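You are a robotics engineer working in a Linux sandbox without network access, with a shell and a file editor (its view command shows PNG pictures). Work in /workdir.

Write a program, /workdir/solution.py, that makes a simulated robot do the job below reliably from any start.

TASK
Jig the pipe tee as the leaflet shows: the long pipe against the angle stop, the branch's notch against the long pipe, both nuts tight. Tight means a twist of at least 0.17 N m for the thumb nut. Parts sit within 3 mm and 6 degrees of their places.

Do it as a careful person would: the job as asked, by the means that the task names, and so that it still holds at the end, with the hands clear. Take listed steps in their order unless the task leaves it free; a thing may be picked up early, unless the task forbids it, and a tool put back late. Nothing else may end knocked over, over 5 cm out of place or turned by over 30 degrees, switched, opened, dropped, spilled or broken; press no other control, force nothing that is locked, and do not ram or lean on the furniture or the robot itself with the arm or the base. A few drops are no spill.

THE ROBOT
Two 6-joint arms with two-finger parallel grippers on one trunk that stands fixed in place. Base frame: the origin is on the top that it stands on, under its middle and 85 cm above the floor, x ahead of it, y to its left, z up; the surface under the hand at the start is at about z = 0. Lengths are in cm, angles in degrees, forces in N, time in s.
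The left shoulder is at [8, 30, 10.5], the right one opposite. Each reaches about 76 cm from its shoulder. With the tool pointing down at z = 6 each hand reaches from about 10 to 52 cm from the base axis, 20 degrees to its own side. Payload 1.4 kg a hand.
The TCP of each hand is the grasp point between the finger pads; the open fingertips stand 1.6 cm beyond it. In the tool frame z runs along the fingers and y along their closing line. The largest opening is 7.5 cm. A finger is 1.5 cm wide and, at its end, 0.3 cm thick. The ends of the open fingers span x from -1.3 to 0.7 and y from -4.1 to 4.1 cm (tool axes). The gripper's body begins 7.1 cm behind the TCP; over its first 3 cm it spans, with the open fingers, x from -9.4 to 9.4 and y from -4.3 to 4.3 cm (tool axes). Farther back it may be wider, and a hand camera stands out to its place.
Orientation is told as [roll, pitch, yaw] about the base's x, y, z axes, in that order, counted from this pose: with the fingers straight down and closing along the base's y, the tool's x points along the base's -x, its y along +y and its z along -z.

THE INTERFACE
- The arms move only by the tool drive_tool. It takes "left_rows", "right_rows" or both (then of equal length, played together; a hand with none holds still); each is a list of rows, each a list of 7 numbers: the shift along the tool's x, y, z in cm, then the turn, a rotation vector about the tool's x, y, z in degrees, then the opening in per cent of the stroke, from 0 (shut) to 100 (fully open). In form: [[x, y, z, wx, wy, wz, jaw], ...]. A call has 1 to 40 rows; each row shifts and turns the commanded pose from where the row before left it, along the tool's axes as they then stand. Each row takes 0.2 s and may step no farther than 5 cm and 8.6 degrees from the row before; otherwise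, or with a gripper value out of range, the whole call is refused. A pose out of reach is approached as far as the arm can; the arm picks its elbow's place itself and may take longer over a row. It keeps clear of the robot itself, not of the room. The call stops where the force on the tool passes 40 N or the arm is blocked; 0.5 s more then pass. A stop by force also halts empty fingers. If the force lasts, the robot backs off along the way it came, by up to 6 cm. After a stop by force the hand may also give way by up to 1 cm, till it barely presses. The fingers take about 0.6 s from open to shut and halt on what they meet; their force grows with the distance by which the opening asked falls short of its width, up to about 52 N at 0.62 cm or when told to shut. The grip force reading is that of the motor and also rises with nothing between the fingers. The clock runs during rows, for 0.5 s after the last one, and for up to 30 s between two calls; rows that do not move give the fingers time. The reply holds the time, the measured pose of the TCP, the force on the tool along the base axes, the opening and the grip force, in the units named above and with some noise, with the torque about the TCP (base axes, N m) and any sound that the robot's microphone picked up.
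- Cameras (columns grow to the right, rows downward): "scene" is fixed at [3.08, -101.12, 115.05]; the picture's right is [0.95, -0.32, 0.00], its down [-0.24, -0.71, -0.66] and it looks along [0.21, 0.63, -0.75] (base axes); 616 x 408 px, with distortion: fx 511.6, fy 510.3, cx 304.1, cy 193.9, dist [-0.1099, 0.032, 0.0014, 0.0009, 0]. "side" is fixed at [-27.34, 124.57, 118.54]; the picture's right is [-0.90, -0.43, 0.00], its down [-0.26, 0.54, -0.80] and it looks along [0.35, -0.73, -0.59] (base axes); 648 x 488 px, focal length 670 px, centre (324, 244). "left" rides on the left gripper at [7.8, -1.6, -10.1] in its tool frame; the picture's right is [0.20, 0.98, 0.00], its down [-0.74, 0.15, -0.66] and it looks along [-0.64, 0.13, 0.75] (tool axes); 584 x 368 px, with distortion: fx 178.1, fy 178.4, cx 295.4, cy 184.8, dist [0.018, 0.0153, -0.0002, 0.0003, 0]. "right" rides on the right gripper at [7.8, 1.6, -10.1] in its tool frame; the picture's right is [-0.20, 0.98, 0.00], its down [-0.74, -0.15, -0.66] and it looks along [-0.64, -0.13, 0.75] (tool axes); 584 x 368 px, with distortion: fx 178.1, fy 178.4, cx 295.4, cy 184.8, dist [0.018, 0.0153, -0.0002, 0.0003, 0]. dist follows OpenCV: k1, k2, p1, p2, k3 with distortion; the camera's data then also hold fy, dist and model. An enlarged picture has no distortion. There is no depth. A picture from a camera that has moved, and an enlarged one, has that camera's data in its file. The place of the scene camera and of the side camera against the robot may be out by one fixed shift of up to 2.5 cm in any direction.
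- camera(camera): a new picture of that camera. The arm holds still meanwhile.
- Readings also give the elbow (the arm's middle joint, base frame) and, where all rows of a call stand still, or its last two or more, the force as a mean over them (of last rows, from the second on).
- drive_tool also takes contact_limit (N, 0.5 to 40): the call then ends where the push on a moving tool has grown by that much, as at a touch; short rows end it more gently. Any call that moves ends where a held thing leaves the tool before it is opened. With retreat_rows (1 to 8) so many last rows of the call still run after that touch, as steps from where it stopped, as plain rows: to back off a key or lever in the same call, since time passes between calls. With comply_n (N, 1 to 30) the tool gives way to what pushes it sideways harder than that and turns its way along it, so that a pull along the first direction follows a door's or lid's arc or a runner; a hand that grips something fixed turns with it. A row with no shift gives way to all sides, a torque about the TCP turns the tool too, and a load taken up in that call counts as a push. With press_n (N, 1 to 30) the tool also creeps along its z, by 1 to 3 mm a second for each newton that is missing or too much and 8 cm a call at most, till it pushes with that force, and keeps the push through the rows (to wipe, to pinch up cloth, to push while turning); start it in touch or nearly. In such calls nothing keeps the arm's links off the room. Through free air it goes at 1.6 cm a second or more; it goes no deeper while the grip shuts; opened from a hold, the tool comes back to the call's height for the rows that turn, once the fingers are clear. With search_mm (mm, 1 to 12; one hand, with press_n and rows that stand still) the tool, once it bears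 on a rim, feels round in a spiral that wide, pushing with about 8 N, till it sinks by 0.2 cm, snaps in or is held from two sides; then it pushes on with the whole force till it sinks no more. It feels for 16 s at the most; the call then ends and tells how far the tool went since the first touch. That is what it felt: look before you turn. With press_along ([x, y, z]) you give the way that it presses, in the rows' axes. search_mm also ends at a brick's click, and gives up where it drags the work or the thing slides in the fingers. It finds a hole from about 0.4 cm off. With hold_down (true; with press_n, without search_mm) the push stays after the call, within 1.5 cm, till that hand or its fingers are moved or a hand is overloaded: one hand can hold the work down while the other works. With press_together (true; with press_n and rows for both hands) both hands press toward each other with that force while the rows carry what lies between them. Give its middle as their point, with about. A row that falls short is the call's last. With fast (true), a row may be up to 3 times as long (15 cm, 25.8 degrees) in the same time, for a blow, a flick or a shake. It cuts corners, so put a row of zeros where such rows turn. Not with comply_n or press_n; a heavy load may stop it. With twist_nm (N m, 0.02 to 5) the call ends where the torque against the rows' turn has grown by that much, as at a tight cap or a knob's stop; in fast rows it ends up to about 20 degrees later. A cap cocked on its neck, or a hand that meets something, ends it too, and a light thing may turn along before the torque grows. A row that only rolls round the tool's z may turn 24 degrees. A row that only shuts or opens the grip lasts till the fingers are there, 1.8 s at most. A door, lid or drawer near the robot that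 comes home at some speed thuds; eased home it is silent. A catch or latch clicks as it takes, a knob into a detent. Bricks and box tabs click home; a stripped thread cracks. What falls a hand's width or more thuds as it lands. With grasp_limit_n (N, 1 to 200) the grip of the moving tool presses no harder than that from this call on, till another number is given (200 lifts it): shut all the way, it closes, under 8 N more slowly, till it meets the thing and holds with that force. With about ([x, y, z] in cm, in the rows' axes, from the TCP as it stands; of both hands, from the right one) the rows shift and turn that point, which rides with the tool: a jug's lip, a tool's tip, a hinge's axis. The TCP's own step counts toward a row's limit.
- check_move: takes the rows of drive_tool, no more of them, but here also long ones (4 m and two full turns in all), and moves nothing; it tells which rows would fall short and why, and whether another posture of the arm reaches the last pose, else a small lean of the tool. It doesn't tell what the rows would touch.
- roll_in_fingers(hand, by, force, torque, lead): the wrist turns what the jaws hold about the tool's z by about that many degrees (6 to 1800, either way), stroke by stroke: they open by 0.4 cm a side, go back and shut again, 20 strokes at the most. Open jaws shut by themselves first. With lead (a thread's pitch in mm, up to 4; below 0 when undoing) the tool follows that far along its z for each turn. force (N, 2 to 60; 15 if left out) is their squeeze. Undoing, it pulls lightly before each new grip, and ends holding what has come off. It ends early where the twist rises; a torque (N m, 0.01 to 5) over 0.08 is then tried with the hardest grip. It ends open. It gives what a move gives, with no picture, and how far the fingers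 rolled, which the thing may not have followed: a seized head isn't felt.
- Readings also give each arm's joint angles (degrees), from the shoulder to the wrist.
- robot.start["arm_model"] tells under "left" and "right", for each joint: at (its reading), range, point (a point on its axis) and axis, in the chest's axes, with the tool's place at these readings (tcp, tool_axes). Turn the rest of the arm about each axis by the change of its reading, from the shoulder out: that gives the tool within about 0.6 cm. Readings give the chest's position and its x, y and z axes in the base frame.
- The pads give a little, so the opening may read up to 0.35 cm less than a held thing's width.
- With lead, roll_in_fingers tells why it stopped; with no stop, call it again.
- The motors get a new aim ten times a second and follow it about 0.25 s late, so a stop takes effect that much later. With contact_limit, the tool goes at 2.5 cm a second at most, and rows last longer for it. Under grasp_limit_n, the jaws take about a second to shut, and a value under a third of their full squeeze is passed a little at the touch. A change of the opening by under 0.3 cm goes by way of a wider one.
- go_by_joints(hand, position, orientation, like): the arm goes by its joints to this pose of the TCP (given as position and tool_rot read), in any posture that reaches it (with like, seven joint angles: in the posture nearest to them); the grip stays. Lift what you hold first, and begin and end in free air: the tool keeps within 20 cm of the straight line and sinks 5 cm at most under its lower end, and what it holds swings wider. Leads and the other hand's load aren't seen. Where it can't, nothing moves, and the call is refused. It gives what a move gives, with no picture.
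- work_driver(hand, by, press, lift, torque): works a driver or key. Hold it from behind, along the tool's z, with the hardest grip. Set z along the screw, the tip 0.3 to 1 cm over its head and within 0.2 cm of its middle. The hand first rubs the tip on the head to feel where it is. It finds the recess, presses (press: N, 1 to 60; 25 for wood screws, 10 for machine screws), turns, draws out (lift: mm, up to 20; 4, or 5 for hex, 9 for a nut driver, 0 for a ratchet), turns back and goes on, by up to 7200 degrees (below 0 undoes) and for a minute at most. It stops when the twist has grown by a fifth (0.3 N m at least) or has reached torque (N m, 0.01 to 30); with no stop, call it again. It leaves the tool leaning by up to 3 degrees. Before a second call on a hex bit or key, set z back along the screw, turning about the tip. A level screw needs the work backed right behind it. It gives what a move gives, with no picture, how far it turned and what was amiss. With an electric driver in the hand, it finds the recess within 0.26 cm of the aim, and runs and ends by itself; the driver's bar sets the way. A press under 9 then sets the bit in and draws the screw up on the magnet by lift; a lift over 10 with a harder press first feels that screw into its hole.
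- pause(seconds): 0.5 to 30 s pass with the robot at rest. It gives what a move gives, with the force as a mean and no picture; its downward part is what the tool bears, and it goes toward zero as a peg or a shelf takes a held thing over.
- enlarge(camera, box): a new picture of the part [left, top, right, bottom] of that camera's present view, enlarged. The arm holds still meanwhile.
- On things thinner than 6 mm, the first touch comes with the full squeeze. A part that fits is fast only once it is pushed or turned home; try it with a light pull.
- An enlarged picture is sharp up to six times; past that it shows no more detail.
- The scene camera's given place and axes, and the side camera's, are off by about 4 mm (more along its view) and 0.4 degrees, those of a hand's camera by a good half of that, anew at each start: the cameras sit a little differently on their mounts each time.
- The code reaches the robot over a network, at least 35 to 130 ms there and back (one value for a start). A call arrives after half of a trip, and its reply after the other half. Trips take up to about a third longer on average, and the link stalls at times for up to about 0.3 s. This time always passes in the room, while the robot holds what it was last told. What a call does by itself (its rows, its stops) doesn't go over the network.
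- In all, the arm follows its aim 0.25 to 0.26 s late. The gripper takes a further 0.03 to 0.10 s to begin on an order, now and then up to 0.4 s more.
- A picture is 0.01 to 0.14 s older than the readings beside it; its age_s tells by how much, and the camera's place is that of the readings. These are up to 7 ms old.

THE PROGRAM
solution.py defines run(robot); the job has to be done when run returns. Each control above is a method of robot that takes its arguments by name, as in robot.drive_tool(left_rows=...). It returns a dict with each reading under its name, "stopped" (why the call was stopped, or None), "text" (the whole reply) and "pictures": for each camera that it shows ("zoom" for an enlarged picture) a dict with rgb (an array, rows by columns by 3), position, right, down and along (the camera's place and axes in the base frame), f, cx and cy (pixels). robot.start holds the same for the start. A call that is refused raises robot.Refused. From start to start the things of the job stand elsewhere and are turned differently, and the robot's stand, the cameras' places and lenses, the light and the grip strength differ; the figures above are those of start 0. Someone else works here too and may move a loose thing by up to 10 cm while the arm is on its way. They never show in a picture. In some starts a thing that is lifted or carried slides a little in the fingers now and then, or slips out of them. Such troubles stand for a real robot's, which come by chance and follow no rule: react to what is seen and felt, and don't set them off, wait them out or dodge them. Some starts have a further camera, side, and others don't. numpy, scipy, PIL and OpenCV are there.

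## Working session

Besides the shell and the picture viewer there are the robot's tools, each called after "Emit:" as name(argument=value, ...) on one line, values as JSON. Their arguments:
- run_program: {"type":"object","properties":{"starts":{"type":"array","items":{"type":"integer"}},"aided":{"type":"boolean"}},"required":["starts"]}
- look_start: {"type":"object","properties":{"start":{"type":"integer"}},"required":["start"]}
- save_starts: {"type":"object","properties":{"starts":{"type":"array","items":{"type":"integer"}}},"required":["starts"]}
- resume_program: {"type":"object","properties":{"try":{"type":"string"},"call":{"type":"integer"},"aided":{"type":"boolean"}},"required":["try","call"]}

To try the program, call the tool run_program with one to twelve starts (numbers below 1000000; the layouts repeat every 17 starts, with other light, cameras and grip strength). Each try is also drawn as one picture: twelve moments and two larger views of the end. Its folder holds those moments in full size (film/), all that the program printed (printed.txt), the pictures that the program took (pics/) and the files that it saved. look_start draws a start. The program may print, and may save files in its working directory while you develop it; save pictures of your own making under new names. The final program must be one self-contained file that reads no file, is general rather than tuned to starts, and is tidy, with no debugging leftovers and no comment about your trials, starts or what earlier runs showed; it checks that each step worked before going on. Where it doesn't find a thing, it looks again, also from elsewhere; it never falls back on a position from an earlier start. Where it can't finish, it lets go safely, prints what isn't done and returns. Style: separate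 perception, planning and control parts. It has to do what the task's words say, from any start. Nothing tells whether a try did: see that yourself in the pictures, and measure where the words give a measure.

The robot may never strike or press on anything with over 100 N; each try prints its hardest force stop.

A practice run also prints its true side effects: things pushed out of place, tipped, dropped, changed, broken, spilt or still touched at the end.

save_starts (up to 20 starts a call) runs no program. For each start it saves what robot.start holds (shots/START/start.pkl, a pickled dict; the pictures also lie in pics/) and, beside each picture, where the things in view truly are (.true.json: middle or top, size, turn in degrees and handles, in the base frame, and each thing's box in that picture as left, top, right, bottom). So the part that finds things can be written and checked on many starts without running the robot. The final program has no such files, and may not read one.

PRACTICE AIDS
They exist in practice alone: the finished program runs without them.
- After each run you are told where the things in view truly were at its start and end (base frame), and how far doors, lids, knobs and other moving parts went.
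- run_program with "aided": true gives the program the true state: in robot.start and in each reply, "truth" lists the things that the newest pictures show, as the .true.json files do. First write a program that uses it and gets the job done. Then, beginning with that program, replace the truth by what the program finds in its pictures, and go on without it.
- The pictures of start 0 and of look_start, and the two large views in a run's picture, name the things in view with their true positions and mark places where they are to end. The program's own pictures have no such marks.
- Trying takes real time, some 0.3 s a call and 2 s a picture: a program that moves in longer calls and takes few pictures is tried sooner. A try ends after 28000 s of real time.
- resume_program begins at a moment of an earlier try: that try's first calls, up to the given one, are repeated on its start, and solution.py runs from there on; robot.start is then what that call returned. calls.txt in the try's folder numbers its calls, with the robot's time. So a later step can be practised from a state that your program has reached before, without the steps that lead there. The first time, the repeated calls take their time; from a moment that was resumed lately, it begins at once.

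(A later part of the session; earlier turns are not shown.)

```bash
cd /workdir; cat src/f_search.py
```

```text
class Map:
    """A level grid on which pictures are laid out as seen from above."""

    def __init__(self, low, high, z, cell):
        xs, ys = (np.arange(a, b, cell) for a, b in zip(low[:2], high[:2]))
        self.cell, self.points = cell, np.stack(np.meshgrid(xs, ys, [z], indexing="ij"), -1)[:, :, 0]

    def kernel(self, reach):
        """The offsets (x, y, 0) of the cells around a cell."""
        steps = self.cell * np.arange(-int(reach / self.cell), int(reach / self.cell) + 1)
        return np.stack(np.meshgrid(steps, steps, [0], indexing="ij"), -1)[:, :, 0]

    def best(self, scores):
        index = np.unravel_index(np.argmax(scores), scores.shape)
        return scores[index], self.points[index]


def correlate(image, kernel):
    return cv2.filter2D(image.astype(np.float32), -1, kernel.astype(np.float32), borderType=cv2.BORDER_CONSTANT)


def guess_plate(view, low, high, yaws):
    """The best match (score, pose) for the plate's pattern of dark holes, with its middle within the bounds."""
    chart = Map(np.subtract(low, 20), np.add(high, 20), PLATE_HEIGHT, 0.3)
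    bright, seen = view.sample("bright", chart.points)
    around = cv2.morphologyEx(bright, cv2.MORPH_CLOSE, cv2.getStructuringElement(cv2.MORPH_ELLIPSE, (9, 9)))
    spots = ramp(cv2.blur(around - bright, (3, 3)), 0.2, 0.7) * ramp(around, -1.7, -1.2) * seen
    spots = cv2.GaussianBlur(cv2.dilate(spots, np.ones((2, 2))), (0, 0), 1.0) - cv2.blur(spots, (17, 17))
    grid = lattice(PITCH * (np.arange(6) - 2.5), PITCH * (np.arange(8) - 3.5), [0])
    weights = np.where(np.all(np.abs(grid) < (10, 15, 1), 1), 1.0, -0.5)
    within = np.all((chart.points[..., :2] >= low[:2]) & (chart.points[..., :2] <= high[:2]), -1)
    best = (-np.inf, None)
    for yaw in yaws:
        kernel = np.zeros((151, 151))
        kernel[tuple(np.round(apply(spin(Z, yaw), grid)[:, :2] / chart.cell + 75).astype(int).T)] = weights
        score, point = chart.best(correlate(spots, kernel) * within)
        if score > best[0]:
            best = (score, moved(spin(Z, yaw), point))
    return best


def plate_guesses(view, tool, leans, low, high, yaws):
    """Poses at which the plate may appear to a hand's camera that leans by so many degrees, the likeliest first."""
    guesses = []
    for lean in lattice(leans, leans, [0]):
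        error = swung(np.eye(4), tool[:3, 3], rot(lean * DEG))
        score, pose = guess_plate(view.placed(error @ view.pose), low, high, yaws)
        guesses.append((score, inverse(error) @ pose))
    return [pose for score, pose in sorted(guesses, key=lambda guess: -guess[0])]


def fit_plate(view, plate, tool, hiders=(), reaches=(0.5, 0.2, 0.1)):
    """Where the plate appears to a hand's camera, close to a pose."""
    prior = prior_information((0.8, 0.8, 0.8, 3, 3, 3))
    return fit_shape([view], PLATE, plate, "bright", prior, reaches, tool[:3, 3], hiders)


def search_plate(view, plate, tool, hiders=(), lean=7.5, turn=6):
    """Where the plate appears if it may be a good way off and turned, and the camera may lean, by so many degrees."""
    yaws = np.arctan2(plate[1, 0], plate[0, 0]) / DEG + np.arange(-turn, turn + 1, 3)
    starts = plate_guesses(view, tool, np.arange(-lean, lean + 1, 3), plate[:2, 3] - 7, plate[:2, 3] + 7, yaws)[:5]
    best = Fit(plate)
    for _ in range(4):
        fits = [fit_plate(view, start, tool, hiders, (1.2, 0.8, 0.5, 0.25, 0.1)) for start in starts]
        rival = max(fits, key=lambda fit: fit.support)
        if rival.support < best.support + 0.02:
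            break
        best = rival
        starts = [best.pose @ shift(*PITCH * way) for way in (X, -X, Y, -Y)]  # the holes also match one pitch off
    return best


def find_plate(view, tool):
    """Roughly the plate's pose, but for a half turn, if it is anywhere in the view of a hand's camera."""
    ahead = view.on_level(view.centre * [1, 0.6], PLATE_HEIGHT)[:2]
    guess = plate_guesses(view, tool, (-4, 0, 4), ahead - 30, ahead + 30, np.arange(0, 180, 4))[0]
    fit = search_plate(view, levelled(guess, PLATE_HEIGHT), tool)
    note("found", fit.support, fit.count, fit.pose[:3, 3], fit.pose[:3, 0])
    return levelled(fit.pose, PLATE_HEIGHT) if fit.support > 0.55 and fit.count > 300 else None


def orient_plate(views, plate):
    """The plate's pose or that half a turn from it, whichever has the studs where the views show them."""
    prior = prior_information((0.05, 0.05, 0.05, 0.2, 0.2, 0.2))
    supports = [fit_shape(views, PLATE_MARKS, pose, "bright", prior, (0.2,)).support for pose in plate @ HALF_TURNS]
    note("orient", supports)
    return plate @ HALF_TURNS[np.argmax(supports)]


def find_boards(views, low, high):
    """The poses of the wooden boards that the views show within the bounds."""
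    chart = Map(low, high, 1.8, 0.5)
    total, wood = 1e-3, 0.0
    for view in views:
        share, seen = view.sample("wood", chart.points)
        weight = seen / norm(chart.points - view.eye) ** 2 * 400
        total, wood = total + weight, wood + weight * (share + 0.4 * view.sample("steel", chart.points)[0] - 0.5)
    wood /= np.maximum(total, 0.2)
    boards, offsets = [], chart.kernel(18)
    while len(boards) < 3:
        guesses = []
        for yaw in range(0, 180, 4):
            inside = np.all(np.abs(apply(spin(Z, -yaw), offsets)) < (10, 13, 1), -1)
            score, point = chart.best(correlate(wood, inside / inside.sum()))
            guesses.append((score, moved(spin(Z, yaw), point)))
        score, pose = max(guesses, key=lambda guess: guess[0])
        if score < 0.08:
            break
        close = sorted(views, key=lambda view: -view.in_sight(apply(pose, BOARD.points)).sum() / norm(view.eye - pose[:3, 3]))
        prior = prior_information((2.5, 2.5, 0.3, 0.01, 0.01, 8))
        fits = [fit_shape(close[:6], BOARD, pose @ spin(Z, yaw), "wood", prior, (3.0, 2.0, 1.2, 0.6, 0.3))
                for yaw in (0, -10, 10, 90)]
        note("board", score, [round(fit.support, 2) for fit in fits])
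        boards.append(max(fits, key=lambda fit: fit.support).pose)
        wood[np.all(np.abs(apply(inverse(boards[-1]), chart.points)) < (12, 15, 5), -1)] = -0.5
    return boards


class Hull:
    """For each colour and each cell of a block of space, how well the views agree that the cell has that colour."""

    CELL, HEIGHT, PAD = 0.5, 11.0, 30

    def __init__(self, views, low, high, colours, slabs):
        axes = [np.arange(a, b, self.CELL) for a, b in zip((*low[:2], 0.25), (*high[:2], self.HEIGHT))]
        grid = np.stack(np.meshgrid(*axes, indexing="ij"), -1).astype(np.float32)
        self.origin = grid[0, 0, 0]
        total = np.zeros(grid.shape[:3], np.float32)
        sums = {colour: total.copy() for colour in colours}
        low_down = grid[:, :, :int(PLATE_HEIGHT / self.CELL)]
        for view in views:
            pixels, depth = view.project(grid.reshape(len(grid), -1, 3))
            weight = (view.read(view.free, pixels) * (depth > 2)).reshape(total.shape).astype(np.float32)
            weight *= np.maximum(view.eye[2] - grid[..., 2], 0) * 400 / norm(grid - view.eye) ** 3
            shown = weight[:, :, :low_down.shape[2]]
            for slab in slabs:
                near = (shown > 0) & np.all((low_down > slab.low - 5) & (low_down < slab.high + [5, 5, 0]), -1)
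                shown[near] *= ~slab.blocks(view.eye, low_down[near], -0.2)
            total += weight
            for colour in colours:
                sums[colour] += weight * view.read(view.colour(colour), pixels).reshape(total.shape)
        self.shares = {colour: (sums[colour] / (total + 0.15)) ** 2 for colour in colours}

    def guesses(self, kind, plate):
        """Poses at which a part of this kind fills its colour's cells, with their scores, the best first."""
        share = self.shares[kind.colour]
        stands_out = ndimage.gaussian_filter(share, 1.0) - ndimage.gaussian_filter(share, 4.0)
        cells = np.argwhere(stands_out > max(0.03, np.partition(stands_out.ravel(), -5000)[-5000]))
        if not len(cells):
            return np.zeros(0), np.zeros((0, 4, 4))
        padded = np.pad(share, self.PAD)
        strides = np.array(padded.strides) // padded.itemsize
        anchor, points, weights = kind.shape.probes
        scores, poses = [], []
        for turn in kind.attitudes:
            offsets = np.round(apply(turn, points - anchor) / self.CELL).astype(int) @ strides
            score = padded.ravel()[((cells + self.PAD) @ strides)[:, None] + offsets] @ weights
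            tried = moved(turn, self.origin + cells * self.CELL - apply(turn, anchor))
            lowest = tried[:, 2, 3] + apply(turn, kind.shape.corners)[:, 2].min()
            score *= (lowest > -0.5) * (1 - 0.6 * ramp(lowest, 3.5, 7))
            best = np.argsort(-score)[:200]
            scores.append(score[best])
            poses.append(tried[best])
        scores, poses = np.concatenate(scores), np.concatenate(poses)
        if kind.is_pipe:  # the plate is of steel too
            scores *= np.where(plate.distance(poses[:, :3, 3] * [1, 1, 0] + Z) < 0, 0.6, 1)
        order = np.argsort(-scores)[:12000]
        return scores[order], poses[order]


def colour_fill(view, kind, pose, hiders):
    """How much of a part's picture has the part's colour."""
    core = apply(pose, kind.shape.core)
    core = core[view.in_sight(core, hiders)]
    return view.sample(kind.colour, core)[0].mean() if len(core) else 0.0


def best_views(views, kind, pose, hiders, count=4):
    """The views that show a part best."""
    core = apply(pose, kind.shape.core[:40])
    merits = [view.in_sight(core, hiders).mean() ** 2 * (view.eye - core[0])[2] / norm(view.eye - core[0]) ** 2
              for view in views]
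    return [views[i] for i in np.argsort(merits)[::-1][:count] if merits[i] > 0.15 * max(merits)]


def examine(views, kind, pose, hiders):
    """Fit a part near a guessed pose to several views; gives how convincing that is, and the pose."""
    if not views:
        return 0.0, pose
    pivot = apply(pose, kind.middle)
    prior = prior_information((0.6, 0.6, 0.4, 4, 4, 8)) + kind.stiffness(pose)
    pose = fit_shape(views, kind.shape, pose, kind.colour, prior, (0.9, 0.6, 0.4), pivot, hiders).pose
    prior = prior_information((0.15, 0.15, 0.15, 1, 1, 1))
    fits = [fit_shape([view], kind.shape, pose, kind.colour, prior, (0.35, 0.15), pivot, hiders) for view in views]
    merits = [fit.support * (0.5 + 0.5 * colour_fill(view, kind, fit.pose, hiders)) for fit, view in zip(fits, views)]
    counts = np.array([fit.count for fit in fits])
    return counts @ merits / max(counts.sum(), 0.6 * len(kind.shape.points)), pose


def sunk(kind, poses, scene):
    """Whether a part at these poses would reach into the plate or a board farther than errors explain."""
    corners = apply(poses, np.concatenate([solid.corners for solid in kind.shape.painted]))
    middles, bottoms = apply(poses, kind.middle), corners[..., 2].min(-1)
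    return np.any([(slab.distance(middles * [1, 1, 0] + 0.5 * Z) < -0.45) & (bottoms < slab.high[2] - 0.7)
                   for slab in scene.slabs()], 0)


def find_parts(views, hull, kind, count, scene):
    """Up to so many parts of a kind that the scene does not hold yet, and the places of doubtful ones."""
    scores, poses = hull.guesses(kind, scene.slabs()[0])
    middles, found, doubtful = apply(poses, kind.middle), [], []

    def vacant(poses):
        core = apply(poses, kind.shape.core[:30])
        taken = [solid for part in scene.parts + [part for _, part in found] for solid in part.solids()]
        return ~overlap(core, scene.slabs(), -0.4) & ~overlap(core, taken, 0.4) & ~sunk(kind, poses, scene)

    left = scores > 0.06
    for _ in range(count + 3):
        left[left] = vacant(poses[left])
        if not left.any() or sum(merit > 0.6 for merit, _ in found) >= count:
            break
        first = np.argmax(left)
        near = norm(middles - middles[first]) < 2.5
        hiders = nearby(scene.slabs() + scene.uprights(), middles[first], 16)
        chosen, tried = best_views(views, kind, poses[first], hiders), []
        for rest in kind.rests:
            rivals = left & near & (scores > 0.7 * scores[first]) & (poses[:, 2, :3] @ rest[2, :3] > 0.999)
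            for _ in range(3):
                if rivals.any():
                    guess = poses[np.argmax(rivals)]
                    merit, pose = examine(chosen, kind, guess, hiders)
                    tried.append((merit * vacant(pose), pose))
                    rivals[rivals] = np.minimum(*(kind.unlike(poses[rivals], one) for one in (guess, pose))) > 1.3
        merit, pose = max(tried, key=lambda item: item[0])
        note("guess", kind, scores[first], np.array([t[0] for t in tried]).max().round(2), apply(pose, kind.middle))
        if merit > kind.convincing + 0.15:
            found.append((merit, Part(kind, pose)))
        else:
            doubtful.append(middles[first])
        left &= ~near
    return [part for _, part in sorted(found, key=lambda item: -item[0])[:count]], doubtful


def follow(view, kind, pose, starts, priors, pivot, hiders):
    """Fit a part to one view: close to where it is believed to be, under the first prior, or, if that explains the
    picture clearly better, freely from there or from the other starts. Gives how convincing that is, and the pose."""
    close, wide = (0.35, 0.2, 0.1), (0.9, 0.55, 0.3, 0.15, 0.1)
    best = first = None
    for start, prior, reaches in [(pose, priors[0], close)] + [(start, priors[1], wide) for start in [pose] + starts]:
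        fit = fit_shape([view], kind.shape, start, kind.colour, prior + kind.stiffness(start, False), reaches, pivot, hiders)
        first = first or fit
        merit = fit.support * (0.5 + 0.5 * colour_fill(view, kind, fit.pose, hiders))
        merit *= min(fit.count / max(0.9 * first.count, 25), 1)
        if best is None or merit > best[0] + 0.06:
            best = (merit, fit.pose, fit)
        if best[0] > 0.6 and reaches is wide or best[0] > 0.45 and kind.is_pipe:
            break
    note("part", "%.2f%s" % (best[0], "" if best[2] is first else " free"), kind, view, pose, best[2])
    return best[:2]


LYING = prior_information((0.5, 0.5, 0.2, 0.5, 0.5, 8))
SEATED = prior_information((0.05, 0.05, 0.05, 0.4, 0.4, 0.4))


def follow_loose(view, scene, part, prior=LYING):
    """How convincingly a view shows a part that lies near its last place, and its pose."""
    hiders = nearby(scene.slabs() + scene.uprights(part), part.middle, 16)
    pose = part.kind.laid_flat(part.pose)
    starts = [moved(pose, offset) for offset in ring(1.2, 0, count=4)]
    return follow(view, part.kind, pose, starts, (prior, LYING), part.middle, hiders)


def follow_held(view, scene, part, tool, hold):
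    """How convincingly a view shows a part in the fingers, where it may have slid, and its pose."""
    slides = [spin(Y, angle) for angle in (-28, -14, 14, 28)] + [shift(x=-1), shift(x=1), shift(z=0.8)]
    priors = [prior_information(sigmas, tool) for sigmas in ((0.04, 0.05, 0.04, 0.3, 0.25, 0.3), (0.3, 0.08, 0.3, 0.5, 5, 0.5))]
    hiders = nearby(scene.slabs() + scene.uprights(part), tool[:3, 3], 16)
    return follow(view, part.kind, tool @ hold, [tool @ slide @ hold for slide in slides], priors, tool[:3, 3], hiders)


def triangulate(views, scene, part):
    """The pose of a part at rest from several views, which tell its distance better than one."""
    kind, hiders = part.kind, nearby(scene.slabs() + scene.uprights(part), part.middle, 16)
    pose = kind.laid_flat(part.pose)
    fit = fit_shape(views, kind.shape, pose, kind.colour, LYING + kind.stiffness(pose, False), (0.3, 0.2, 0.1), part.middle, hiders)
    note("part", "joint", kind, views[-1], pose, fit)
    return fit.pose if fit.support > 0.4 else pose


def study_pipe(views, scene, part):
    """How convincingly views of its ends show a pipe, and its pose, trying a notch at either end and at every roll."""
    kind, hiders = part.kind, nearby(scene.slabs() + scene.uprights(part), part.middle, 22)
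    turns = spin(X, [0, 180])[:, None] @ spin(Z, np.arange(0, 180, 30)) if kind is BRANCH else np.eye(4)
    pose = scene.settled(part)
    prior = prior_information((0.6, 0.6, 0.15, 0.7, 0.7, 4))
    prior += prior_information((99, 99, 99, 999, 999, 0.01), pose)
    free = np.kron([[0, 0], [0, 1]], np.outer(pose[:3, 2], pose[:3, 2]))
    prior = (np.eye(6) - free) @ prior @ (np.eye(6) - free) + free / (15 * DEG) ** 2 + kind.stiffness(pose)
    fits = [fit_shape(views, kind.shape, pose @ shift(z=along) @ turn, kind.colour, prior, (0.7, 0.4, 0.2, 0.1), hiders=hiders)
            for turn in turns.reshape(-1, 4, 4) for along in (-1.2, -0.6, 0, 0.6, 1.2)]
    best = max(fits, key=lambda fit: fit.support)
    note("study", kind, views, part.pose, best, fits)
    return best.support, best.pose
```

```bash
cd /workdir; cat src/g_planning.py src/h_routes.py
```

```text
# ============================================================================
# Planning
# ============================================================================

def aimed(base, positions, tilt, roll=0.0, lean=0.0):
    """Tool poses that face away from an arm's base: tilted outward, leant sideways, rolled (degrees)."""
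    positions = np.asarray(positions, float)
    heading = np.arctan2(positions[..., 1] - base[1], positions[..., 0] - base[0])
    turn = rotations(Z, heading) @ rotations(Y, -tilt * DEG) @ rotations(X, lean * DEG) @ rotations(Z, roll * DEG)
    return frame(turn @ TOOL_DOWN, positions)


def stepped(start, goal, stride, degrees=7.0):
    """Tool poses on the straight way to a goal, one for each row of a move."""
    twist = difference(goal, start)
    count = int(np.ceil(max(norm(twist[:3]) / stride, norm(twist[3:]) / (degrees * DEG), 1e-3)))
    return [nudge(start, twist * (i + 1) / count) for i in range(count)]


class Space:
    """The room that one arm has to move in."""

    ROOMY = 2.0              # more clearance than this makes no difference
    UNKNOWN_HEIGHT = 7.5     # loose things that have not been seen are taken to be lower than this
    FURNITURE_HEIGHT = 22.0  # and so is whatever stands close around the work area
    BORDER = 6.0             # how far the hand may stick out of the work area

    def __init__(self, scene, arm, without=None):
        self.arm = arm
        self.solids = scene.slabs() + scene.uprights(without or arm.held) + arm.obstacles(not without)
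        known = [slab.corners for slab in scene.slabs()] + [[part.middle for part in scene.parts]]
        known += [ring(12, 0, *one.calibration.base[:2]) for one in (arm, arm.partner)]
        self.bounds = ConvexHull(np.concatenate([points for points in known if len(points)])[:, :2]).equations

    def clearance(self, points, allowance):
        """For each row of points, the least room that any has beyond its allowance."""
        flat = points.reshape(-1, 3)
        room = np.minimum(flat[:, 2], self.ROOMY + 1)
        low, high = flat.min(0) - self.ROOMY - 1, flat.max(0) + self.ROOMY + 1
        for solid in self.solids:
            if np.all(solid.low < high) and np.all(solid.high > low):
                near = np.nonzero(flat[:, 2] < solid.high[2] + self.ROOMY + 1)[0]
                for axis in (1, 0):
                    along = flat[near, axis]
                    near = near[(along > solid.low[axis] - self.ROOMY - 1) & (along < solid.high[axis] + self.ROOMY + 1)]
                room[near] = np.minimum(room[near], solid.distance(flat[near]))
        return np.minimum((room.reshape(points.shape[:-1]) - allowance).min(-1), self.ROOMY)

    def excursion(self, points):
        """For each row of points, how far the low ones stick out of the area in which the job's things stand."""
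        beyond = (points[..., ::3, :2] @ self.bounds[:, :2].T + self.bounds[:, 2]).max(-1)
        return (beyond - 2 * np.maximum(points[..., ::3, 2] - self.FURNITURE_HEIGHT, 0)).max(-1)

    def arm_clearance(self, points, joints):
        """For each row of points, the room to the arm's own upper arm."""
        link = inverse(self.arm.shoulder(joints))
        local = points[..., ::3, :] @ np.swapaxes(link[..., :3, :3], -1, -2) + link[..., None, :3, 3]
        return self.arm.upper_arm.distance(local).min(-1) - 1.0

    def room(self, tools, joints):
        """For the hand as it is, with what it holds, at each pose: its clearance, lowest height and excursion."""
        points, allowance = self.arm.outline()
        points = apply(tools, points)
        clearance = np.minimum(self.clearance(points, allowance), self.arm_clearance(points, joints))
        return clearance, points[..., 2].min(-1), self.excursion(points)


def tucked(arm, heading):
    """Joint angles for the arm drawn in and facing a heading, with a wide view of the table before it."""
    base = arm.kinematics.base
    return arm.kinematics.solve(aimed(base, base + rot(heading * Z) @ [17, 0, 21.5], 20))[0]


def outward_tilt(arm, pose, degrees):
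    """The rotation that tilts a tool at a pose away from its arm's base."""
    outward = unit((pose[:3, 3] - arm.calibration.base) * [1, 1, 0])
    return rotations(np.cross(outward, Z), np.multiply(degrees, DEG))


def raised(arm, tool, height):
    """Joint angles for the tool raised by a height, tilted outward as little as the wrist needs for that."""
    top = moved(tool, height * Z)
    joints, margins = arm.solve(swung(top, top[:3, 3], outward_tilt(arm, top, np.arange(0, 60, 2.5))))
    return joints[np.argmax(np.minimum(margins, 3))]


def detours(arm, goal):
    """Lists of postures to go by on the way to a goal, the shortest ways first."""
    heights = (0, 3, 6, 10, 15)
    ups = [{height: [raised(arm, tool, height)] if height else [] for height in heights} for tool in (arm.tool, goal)]
    for first, last in sorted(itertools.product(heights, repeat=2), key=sum):
        yield ups[0][first] + ups[1][last]
    random = np.random.default_rng(0)
    for first, last in random.choice(heights[1:], (80, 2)):
        middle = (ups[0][first][0] + ups[1][last][0]) / 2 + random.normal(0, (15, 12, 12, 12, 8, 50)) * DEG
        if arm.kinematics.margin(middle) > 3:
            yield ups[0][first] + [middle] + ups[1][last]


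def plan_path(space, end):
    """A row of tool poses from where the arm is to a posture that keeps clear of things, or the best that there is."""
    arm = space.arm
    goal = arm.forward(end)
    best = (-np.inf, None)
    for detour in detours(arm, goal):
        corners = [arm.joints, *(arm.kinematics.eased(joints, 4) for joints in detour), end]
        legs = [np.linspace(a, b, 40, endpoint=False) for a, b in zip(corners, corners[1:])]
        joints = paced(arm, np.r_[np.concatenate(legs), [end]])
        tools = arm.forward(np.r_[joints[:1], arm.kinematics.eased(joints[1:], 2)])
        room, lowest, excursion = space.room(tools, joints)
        away = [tools[:, :3, 3] - tools[i, :3, 3] for i in (0, -1)]
        needed = np.min([room[i] - 0.15 + 0.2 * norm(offset) for i, offset in zip((0, -1), away)], 0)
        floor = np.min([lowest[i] - 1.0 + 0.8 * norm(offset[:, :2]) for i, offset in zip((0, -1), away)], 0)
        spare = min((room - np.minimum(needed, 1.6)).min(), (lowest - np.minimum(floor, space.UNKNOWN_HEIGHT)).min(),
                    (max(space.BORDER, excursion[0], excursion[-1]) + 1 - excursion.max()) / 3)
        if spare > best[0]:
            best = (spare, tools)
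        if spare >= 0:
            break
    if best[0] < 0:  # DEV
        note("path", best[0], arm.tool[:3, 3], goal[:3, 3])  # DEV
    if best[0] < -1.0:
        raise Trouble("no free path")
    return best[1]


def paced(arm, joints):
    """Postures along a dense path, one for each row of a move: within a row's limits, and slow at both ends."""
    tools = arm.forward(joints)
    distance, angle = gap(tools[1:], tools[:-1])
    rows = np.r_[0, np.cumsum(np.maximum(distance / 3.0, angle / 7.8) + 1e-6)]
    count = int(np.ceil(rows[-1])) + 2
    speeds = np.minimum(np.minimum(np.arange(count), np.arange(count)[::-1]) * 0.35 + 0.35, 1)
    marks = np.r_[0, np.cumsum(speeds)] * rows[-1] / speeds.sum()
    return np.stack([np.interp(marks, rows, column) for column in joints.T], -1)


def plan_views(space, targets, count, seed=0, heights=(13, 20), front=None):
    """Postures from which the hand's camera sees the target points well and from different sides, or from a front."""
    arm, random = space.arm, np.random.default_rng(seed)
    size = 2500 if front is None else 12000
    positions = targets.mean(0) + random.uniform(-24, 24, (size, 3))
    positions[:, 2] = random.uniform(*heights, size)
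    tools = aimed(arm.calibration.base, positions, *random.uniform((-10, -100, -22), (35, 100, 22), (size, 3)).T)
    joints, margins = arm.solve(tools)
    tools, joints = tools[margins > 5], joints[margins > 5]
    if not len(tools):
        return []
    cameras = tools @ arm.mount
    local = apply(inverse(cameras), targets)
    pixels = local[..., :2] / np.maximum(local[..., 2:], 0.05) * arm.view.focal + arm.view.centre
    height = cameras[:, None, 2, 3] - targets[:, 2]
    quality = arm.view.read(cv2.erode(arm.view.free, np.ones((25, 25))), pixels) * (local[..., 2] > 2)
    quality = quality * np.sqrt(np.maximum(height, 0)) / norm(local) ** 1.5
    if front is not None:
        quality *= ramp(unit(cameras[:, None, :3, 3] - targets) @ unit(front), -0.3, 1) ** 4
    keep = np.argsort(-quality.sum(1))[:400]
    room, _, excursion = space.room(tools[keep], joints[keep])
    fits = (room > 1.5) & (excursion < space.BORDER - 2)
    joints, cameras, quality = (array[keep[fits]] for array in (joints, cameras, quality))
    if not len(joints):
        return []
    for row, link, camera in zip(quality, inverse(arm.shoulder(joints)), cameras):
        row *= ~arm.upper_arm.blocks(apply(link, camera[:3, 3]), apply(link, targets), 0.5)
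    need, chosen = np.ones_like(quality), []
    for _ in range(count):
        best = np.argmax((quality * need).sum(1))
        chosen.append(best)
        apart = (norm(cameras[:, :3, 3] - cameras[best, :3, 3]) / 16) ** 2 + (norm(joints - joints[best]) / 2.0) ** 2
        need *= 1 - ramp(quality[best], 0, 0.7 * quality.max()) * (0.35 + 0.65 * np.exp(-apart))[:, None]
    order, at = [], arm.joints
    while chosen:
        order.append(min(chosen, key=lambda i: np.abs(joints[i] - at).max()))
        chosen.remove(order[-1])
        at = joints[order[-1]]
    return list(joints[order])


def approach_line(tools):
    """The way along which open fingers leave a grasp: as nearly upward as their closing line allows."""
    closing = tools[..., :3, 1]
    return np.where(np.abs(closing[..., 2:]) < 0.7, unit(Z - closing * closing[..., 2:]), -tools[..., :3, 2])


def leant(tools, degrees):
    """Tool poses with their closing lines tipped by an angle. Shutting, the fingers tip the part along."""
    if not degrees:
        return tools
    axes = unit(np.cross(tools[..., :3, 1], Z + 1e-6 * X))
    turns = Rotation.from_rotvec(axes.reshape(-1, 3) * degrees * DEG).as_matrix().reshape(axes.shape + (3,))
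    pads = tools[..., :3, 3] + tools[..., :3, 2]
    return frame(turns, pads - np.einsum("...ij,...j->...i", turns, pads)) @ tools


class Spot:
    """A pose at which a part is taken up or put down, with a cost for each arm, each twin of the pose and each grasp.

    The costs tell at first only how well the arms reach; the room for the hand is checked where a route needs it.
    """

    SPARES = np.array([2.2, 1.4, 0.8, 0.45])  # by how much the fingers may open beyond the part's width
    SPARE_COSTS = {"take": np.array([0, 0.3, 1.0, 3.0]), "seat": np.array([0, 0, 0.1, 0.4])}

    def __init__(self, spaces, kind, pose, grasps, rise=3.0, use="take", slide=np.zeros(3), leans=(0,)):
        self.spaces, self.kind, self.rise, self.use, self.slide = spaces, kind, rise, use, slide
        twins = pose @ kind.symmetries
        self.grasps, self.widths = grasps[:2]
        self.poses, self.leans = np.tile(twins, (len(leans), 1, 1)), np.repeat(leans, len(twins))
        self.tools = np.concatenate([leant(twins[:, None] @ self.grasps, lean) for lean in leans])
        self.costs = np.array([self.reach_costs(space.arm) for space in spaces]) + 0.3 * np.abs(self.leans)[:, None]
        self.openings = np.zeros(self.costs.shape)
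        self.least = self.costs.min(1)

    def reach_costs(self, arm):
        camera_height = self.tools[..., 2, :3] @ arm.mount[:3, 3]
        tried = (self.tools[..., 2, 2] < 0.05) & (camera_height > 1.0)
        tools = self.tools[tried]
        joints, margins = arm.solve(tools)
        margins[margins > 3] = np.minimum(margins[margins > 3], arm.solve(moved(tools[margins > 3], self.rise * Z))[1])
        tilt, stretch = np.arccos(np.minimum(-tools[:, 2, 2], 1)), norm(tools[:, :2, 3] - arm.calibration.base[:2])
        costs = np.full(tried.shape, np.inf)
        costs[tried] = np.where(margins > 3, (tilt / 0.9) ** 2 + 1.2 * ramp(margins, 12, 3) + 2.5 * ramp(stretch, 42, 62)
                                + 1.5 * ramp(camera_height[tried], 8, 1) + 2 * tools[:, 2, 1] ** 2, np.inf)
        return costs

    def entry(self, arm, grasp):
        return arm, np.argmin(self.costs[arm, :, grasp]), grasp

    def check(self, arm, grasp):
        """Add the cost of tight room to a grasp and those next to it; tells whether that had been done before."""
        if self.openings[self.entry(arm, grasp)]:
            return True
        near = np.abs(np.arange(len(self.widths)) - grasp) < 6
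        twins, grasps = np.nonzero(np.isfinite(self.costs[arm]) & (self.openings[arm] == 0) & near)
        space, tools = self.spaces[arm], self.tools[twins, grasps]
        ways = approach_line(tools)
        offsets = [0 * ways, 1.2 * ways, 3 * ways] + [-self.slide * share for share in (0.5, 1.2) if self.slide.any()]
        poses = np.stack([moved(tools, offset) for offset in offsets], 1)
        room, joints = np.zeros((len(tools), len(self.SPARES))), space.arm.solve(tools)[0]
        for i, spare in enumerate(self.SPARES):
            left = room.max(1) < 0.7
            points = GRIPPER.points(np.minimum(self.widths[grasps[left]] + spare, GRIPPER.STROKE))
            if left.any():
                points = points[:, None] @ np.swapaxes(poses[left, :, :3, :3], -1, -2) + poses[left, :, None, :3, 3]
                room[left, i] = np.minimum(space.clearance(points, GRIPPER.allowance).min(1),
                                           space.arm_clearance(points[:, 0], joints[left]))
                if self.leans[twins].any():
                    local = apply(inverse(self.poses[0]), points)
                    own = np.min([solid.distance(local).min((1, 2)) for solid in self.kind.shape.solids], 0)
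                    room[left, i] *= (own > 0.25) | (self.leans[twins[left]] == 0)
        costs = np.where(room > (0.1 if self.use == "take" else 0.0), 2.0 * ramp(room, 0.7, 0.1) ** 2 + self.SPARE_COSTS[self.use], np.inf)
        self.costs[arm, twins, grasps] += costs.min(1)
        self.openings[arm, twins, grasps] = self.widths[grasps] + self.SPARES[costs.argmin(1)]
        self.least = self.costs.min(1)
        return False


class Stance:
    """How an arm takes or leaves a part at a spot: the part's pose, the tool's pose in its frame, the part's pose in
    the shut hand, its width there and the fingers' opening around it."""

    def __init__(self, spot, arm, grasp):
        entry = spot.entry(arm, grasp)
        self.arm, self.use, self.rise = spot.spaces[arm].arm, spot.use, spot.rise
        self.pose, self.opening, self.width = spot.poses[entry[1]], spot.openings[entry], spot.widths[grasp]
        self.grasp, self.hold = inverse(self.pose) @ spot.tools[entry[1:]], inverse(spot.grasps[grasp])


def staging_poses(scene, part, rests, count, random):
    """Poses on the plate at which a part stands clear of holes and of other things."""
    kind, others = part.kind, scene.uprights(part)
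    holes = np.array(HOLES + list(STUDS))
    poses = []
    for rest in rests:
        places = random.uniform((-9, -14, 0), (9, 14, 0), (4000, 3))
        local = moved(spin(Z, random.uniform(0, 360, len(places))), places) @ rest
        lowest = apply(rest, kind.shape.corners)[:, 2] < 0.05
        feet = apply(local, kind.shape.corners[lowest])[..., :2]
        firm = np.all(np.abs(feet) < (9.7, 14.7), (1, 2)) & (norm(feet[:, :, None] - holes).min((1, 2)) > 1.15)
        tried = scene.plate @ local[firm][:8 * count]
        room = np.min([solid.distance(apply(tried, kind.shape.skin[::3])).min(1) for solid in others], 0)
        poses += list(tried[room > 1.5][:count])
    return poses


def cheapest_route(sources, stages, seat, grasp_costs, most_legs):
    """The cheapest chain of (spot, arm, grasp), two for each carry, from one of the sources to the seat."""
    LEG = 3.0
    while True:
        first = np.array([spot.least for spot in sources])
        between = np.array([spot.least for spot in stages]).reshape((-1,) + seat.least.shape)
        onward = [seat.least + grasp_costs]  # for each way of holding the part: the cost of the rest of the way
        resting = [None]
        for _ in range(most_legs - 1 if stages else 0):
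            resting.append((between + onward[-1]).min((1, 2)) + LEG)
            onward.append((between + resting[-1][:, None, None]).min(0) + grasp_costs)
        totals = first + np.array(onward)[:, None]
        legs, source, *hold = np.unravel_index(np.argmin(totals), totals.shape)
        if not np.isfinite(totals.min()):
            return np.inf, []
        route = [(sources[source], *hold)]
        for leg in range(legs, 0, -1):
            stage = np.argmin(between[:, hold[0], hold[1]] + resting[leg])
            route.append((stages[stage], *hold))
            hold = np.unravel_index(np.argmin(between[stage] + onward[leg - 1]), seat.least.shape)
            route.append((stages[stage], *hold))
        route.append((seat, *hold))
        if all([spot.check(arm, grasp) for spot, arm, grasp in route]):
            return totals.min(), route


def plan_carry(arms, scene, part, step, setbacks=0):
    """The cost of getting a part to its seat, and the stances at both ends of the first carry on that way.

    After setbacks the costs are shaken, so that the next plan differs, and a part that is still held is put down."""
    kind, holder = part.kind, next((arm for arm in arms if arm.held is part), None)
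    spaces, random = [Space(scene, arm, part) for arm in arms], np.random.default_rng(setbacks)
    grasps = kind.grasps
    grasps = (*grasps[:2], grasps[2] + min(0.5 * setbacks, 2) * np.repeat(random.random(len(grasps[2])), 4)[:len(grasps[2])])
    if holder:
        actual = (inverse(holder.hold), holder.reading("opening"), 0.0)
        grasps = [np.concatenate([column, [value]]) for column, value in zip(grasps, actual)]
    leans = (0,) if holder or kind.is_pipe or len(kind.symmetries) > 2 else (0, 8, -8, 16, -16, 24, -24)
    source = Spot(spaces, kind, scene.settled(part), grasps, leans=leans)
    seat = Spot(spaces, kind, scene.plate @ step.seat, grasps, step.entry + 2.0, "seat", scene.plate[:3, :3] @ step.slide)
    if holder:
        source.costs[:], source.openings[:] = np.inf, GRIPPER.STROKE
        source.costs[arms.index(holder), 0, -1] = 0.0
        source.least = source.costs.min(1)
        seat.costs[..., -1] += 0 if kind.is_pipe else 12.0
        seat.least = seat.costs.min(1)
    cost, route = cheapest_route([source], [], seat, grasps[2], 1)
    stages = []
    if kind is BRANCH and cost > 6.0:  # its vee block is the one place where it can be left and taken anew
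        rolled = scene.plate @ moved(step.seat, -1.1 * X) @ spin(Z, np.arange(0, 180, 15))
        cost, route = cheapest_route([source], [Spot(spaces, kind, pose, grasps) for pose in rolled], seat, grasps[2], 3)
    for enough, rests, count in ((6.0, kind.rests[:1], 60), (14.0, kind.rests[1:], 40), (np.inf, kind.rests, 150)):
        if cost >= enough and not kind.is_pipe:
            stages += [Spot(spaces, kind, pose, grasps) for pose in staging_poses(scene, part, rests, count, random)]
            cost, route = cheapest_route([source], stages, seat, grasps[2], 3)
    note("route", kind, round(cost, 1), [(spot.spaces[arm].arm.hand[0], float(spot.costs[spot.entry(arm, grasp)].round(1)), int(spot.leans[spot.entry(arm, grasp)[1]])) for spot, arm, grasp in route])
    return cost, [Stance(*entry) for entry in route[:2]]
```

```bash
cd /workdir; cat src/i_control.py
```

```text
# ============================================================================
# Control
# ============================================================================

class Link:
    """The robot's controls, with the latest readings."""

    def __init__(self, robot):
        self.robot, self.readings = robot, dict(robot.start)
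        self.cameras = dict(robot.start["pictures"])

    def call(self, control, **arguments):
        try:
            reply = getattr(self.robot, control)(**arguments)
        except self.robot.Refused as refusal:
            raise Trouble(f"{control} was refused: {refusal}") from None
        self.readings.update(reply)
        return reply

    def picture(self, camera, pose=None, points=None):
        """A new picture; with points, enlarged to the part that shows them from the camera's pose."""
        first = self.cameras[camera]
        size = np.array(first["rgb"].shape[1::-1])
        if points is not None:
            local = apply(inverse(told_pose(first) if pose is None else pose), points)
            local[:, 2] = np.maximum(local[:, 2], 0.3 * norm(local[:, :2]) + 0.1)
            distortion = np.array(first.get("dist", np.zeros(5)), float)
            pixels = cv2.projectPoints(local, np.zeros(3), np.zeros(3), camera_matrix(first), distortion)[0][:, 0]
            low, high = np.clip(pixels.min(0), 0, size), np.clip(pixels.max(0), 0, size)
            extent = size * np.clip(((high - low) / size).max(), 0.17, 1)
            if extent[0] < 0.85 * size[0]:
                corner = np.clip((low + high - extent) / 2, 0, size - extent)
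                box_ = [int(value) for value in np.r_[corner, corner + extent]]
                return self.call("enlarge", camera=camera, box=box_)["pictures"]["zoom"]
        return self.call("camera", camera=camera)["pictures"][camera]


class Arm:
    """One arm with its hand and camera. Poses are true poses in the world frame."""

    def __init__(self, link, hand):
        start = link.readings
        self.link, self.hand = link, hand
        self.kinematics = Kinematics(start["arm_model"][hand], np.array(start["chest position"]))
        self.calibration = Calibration(self.kinematics)
        self.mount = inverse(reading_pose(start, hand)) @ told_pose(link.cameras[hand])
        self.view = View(link.cameras[hand], self.mount, GRIPPER.solids(GRIPPER.STROKE))
        shoulder, elbow = self.kinematics.points[1:3]
        self.upper_arm = drum(4.5, -4, norm(elbow - shoulder) + 4).at(frame(turn_between(Z, elbow - shoulder), shoulder))
        self.jaw = GRIPPER.STROKE  # the opening that is asked for
        self.partner, self.parked, self.calibrated = None, False, False
        self.misses = 0  # how many pictures in a row have not shown the plate where it should be
        self.held = self.hold = None  # the part in the fingers, and its pose in the tool's frame

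    def reading(self, name):
        return np.array(self.link.readings[f"{self.hand}_{name}"])

    @property
    def load(self):
        return self.held.kind.mass if self.held else 0.0

    @property
    def joints(self):
        return self.kinematics.solve(reading_pose(self.link.readings, self.hand))[0]

    @property
    def tool(self):
        return self.forward(self.joints)

    @property
    def camera(self):
        return self.tool @ self.calibration.camera_seat @ self.mount

    def forward(self, joints):
        return self.calibration.tool(joints, self.load)

    def shoulder(self, joints):
        """The displacement of the upper arm from the model's reference posture."""
        calibration = self.calibration
        return calibration.stand(calibration.values) @ self.kinematics.links(joints + calibration.values[:6])[1]

    def solve(self, tools):
        return self.calibration.joints(tools, self.load)

    def outline(self):
        """Points of the hand and of what it holds in the tool's frame, and the clearance that each needs."""
        if not self.held:
            return GRIPPER.points(self.jaw), GRIPPER.allowance
        skin = apply(self.hold, self.held.kind.shape.skin)
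        return np.r_[GRIPPER.points(self.reading("opening")), skin], np.r_[GRIPPER.allowance, np.zeros(len(skin))]

    def obstacles(self, with_hand):
        """The robot's own solids that this hand has to keep clear of."""
        other = self.partner
        pillars = [drum(4.5, 0, 13, *self.calibration.base[:2]), drum(13, 0, 45, *other.calibration.base[:2])]
        trunk = apply(self.calibration.stand(self.calibration.values), np.zeros(3))[:2]
        pillars += [drum(5.5, 0, 10, *trunk), drum(2.5, 10, 45, *trunk)]
        return pillars + with_hand * [Solid(apply(other.tool, GRIPPER.points(GRIPPER.STROKE)[::7]))]

    def drive(self, tools, **options):
        """Move through the poses, one row each; tells why the move was stopped, if it was."""
        corners = self.kinematics.forward(np.r_[[self.joints], self.solve(np.asarray(tools))[0]])
        readings = np.array([corners[0], *(pose for a, b in zip(corners, corners[1:]) for pose in stepped(a, b, 4.8, 8.4))])
        steps = difference(inverse(readings[:-1]) @ readings[1:], np.eye(4)) / [1, 1, 1, DEG, DEG, DEG]
        rows = np.c_[steps, np.full(len(steps), 100 * self.jaw / GRIPPER.STROKE)].tolist()
        for first in range(0, len(rows), 40):
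            stopped = self.link.call("drive_tool", **{self.hand + "_rows": rows[first:first + 40]}, **options)["stopped"]
            self.check_grip(stopped)
            if stopped:
                return stopped
        return None

    def check_grip(self, stopped):
        """Raise Dropped if the fingers have closed on nothing where they held a part."""
        if self.held and stopped and "left the tool" in stopped:
            self.still(3)
        if self.held and self.reading("opening") < 0.3:
            part = self.held
            part.pose, self.held = self.tool @ self.hold, None
            raise Dropped(part)

    def line(self, goal, stride=1.5, **options):
        """Move straight to the goal, by at most stride a row."""
        return self.drive(stepped(self.tool, goal, stride), **options)

    def heading(self, tool):
        x, y, _ = tool[:3, 3] - self.calibration.base
        return np.arctan2(y, x)

    def posture(self, tool):
        joints, margin = self.solve(tool)
        if margin < 0:
            raise Trouble(f"a pose is out of the {self.hand} arm's reach")
        return joints

    def park(self, scene):
        """Draw the arm in and turn it aside, out of the way of the other arm."""
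        if not self.parked:
            self.travel(scene, tucked(self, self.heading(self.tool)))
            self.travel(scene, tucked(self, np.sign(self.kinematics.base[1]) * 80 * DEG))
            self.parked = True

    def visit(self, scene, joints):
        """Take a posture in the work area, with the other arm out of the way."""
        self.partner.park(scene)
        if self.parked:
            self.parked = False
            self.travel(scene, tucked(self, self.heading(self.forward(joints))))
        self.travel(scene, joints)

    def travel(self, scene, joints):
        """Go to a posture through free air."""
        for _ in range(2):
            stopped = self.drive(plan_path(Space(scene, self), joints)[1:])
            distance, angle = gap(self.tool, self.forward(joints))
            if distance < 2 and angle < 5:
                return
        raise Trouble(f"the {self.hand} hand did not get to its goal ({stopped})")

    def still(self, count=1, **options):
        """Rows that leave the tool where it is; the options may press or search with it."""
        rows = [[0] * 6 + [100 * self.jaw / GRIPPER.STROKE]] * count
        return self.link.call("drive_tool", **{self.hand + "_rows": rows}, **options)

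    def open(self, opening):
        self.jaw = float(np.clip(opening, 0, GRIPPER.STROKE))
        self.still()

    def shut(self, width, force=50):
        """Shut the fingers on something of a width; tells whether they stop at about that."""
        self.jaw = 0.0
        self.still(grasp_limit_n=force)
        for _ in range(3):
            before = self.reading("opening")
            if before < width - 0.02:
                break
            self.still(2)
            if abs(self.reading("opening") - before) < 0.04:
                break
        note("width", self.reading("opening"), width)
        return -0.5 < self.reading("opening") - width < 0.35

    def alight(self, goal, way=Z, tolerance=0.07):
        """Come to a pose exactly: always from the same side, so that the joints' friction leaves the same lag."""
        for turn in range(4):
            miss = difference(goal, self.tool)
            if norm(np.cross(miss[:3], way)) < tolerance and abs(miss[:3] @ way) < 0.25 and norm(miss[3:]) < 0.6 * DEG:
                break
            aim = nudge(goal, -0.35 * miss) if norm(miss[:3]) < 0.3 and turn else goal
            back = moved(aim, 0.8 * way)
            self.drive(stepped(self.tool, back, 1.0) + [back] + stepped(back, aim, 0.3))
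            note("alight", difference(goal, self.tool) / [1, 1, 1, DEG, DEG, DEG])

    def feel(self, goal, force):
        """Move slowly towards a goal until something firm is in the way; gives the distance that is left."""
        way = unit(goal[:3, 3] - self.tool[:3, 3])
        left = np.inf
        for _ in range(4):
            before, stopped = left, self.line(goal, 0.4, contact_limit=force)
            left = (goal[:3, 3] - self.tool[:3, 3]) @ way
            note("feel", "%.2f" % left, self.reading("contact_force"), bool(stopped))
            if left < (0.1 if stopped else 0.25) or left > before - 0.12:
                break
        return left

    def look(self, points=None):
        picture = self.link.picture(self.hand, self.camera, points)
        hand = [solid.at(self.tool) for solid in GRIPPER.solids(self.reading("opening"))]
        return View(picture, self.camera, hand + [self.upper_arm.at(self.shoulder(self.joints))])

    def tour(self, scene, targets, count, seed=0, heights=(13, 20), front=None):
        """Take postures from which the hand's camera sees the targets, and give a view from each."""
        for joints in plan_views(Space(scene, self), targets, count, seed, heights, front):
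            try:
                self.visit(scene, joints)
            except Dropped:
                raise
            except Trouble as trouble:
                note("tour", trouble)
                continue
            yield self.look(targets)

    def sight_plate(self, scene, view):
        """Improve the calibration by a picture of the plate; gives the view with its camera's pose put right."""
        tool = self.tool @ self.calibration.camera_seat
        hiders = [solid for part in scene.parts if part is not self.held for solid in part.solids()]
        if self.held:
            hiders += [solid.at(self.tool @ self.hold) for solid in self.held.kind.shape.solids]
        fit = fit_plate(view, scene.plate, tool, hiders)
        if fit.count > 150 and fit.support < (0.45 if self.calibrated else 0.85) or not self.calibration.sightings:
            rival = search_plate(view, scene.plate, tool, hiders, *((0, 21) if self.calibrated else ()))
            fit = rival if rival.support > max(fit.support, 0.55) else fit
        note("plate", self, view, fit)
        seen = scene.plate @ inverse(fit.pose) @ tool
        error = difference(tool, seen)
        if not self.calibrated:
            if fit.support < 0.55 or fit.count < 150 or self.calibration.sightings and norm(error[:2]) > 3.2:
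                return None
        elif fit.support < 0.45 or fit.count < 40:
            self.misses += fit.support < 0.45 and fit.count > 25
            return None
        elif fit.count > 100 and (norm(error[:2]) > 0.9 or abs(error[5]) > 1.8 * DEG):
            scene.move_plate(nudge(seen, error * [1, 1, 0, 0, 0, 1]) @ inverse(seen))
            raise Trouble("the fixture plate has been pushed")
        self.misses = 0
        self.calibration.learn(self.joints, self.load, seen, fit.information)
        return view.placed(self.camera)
```

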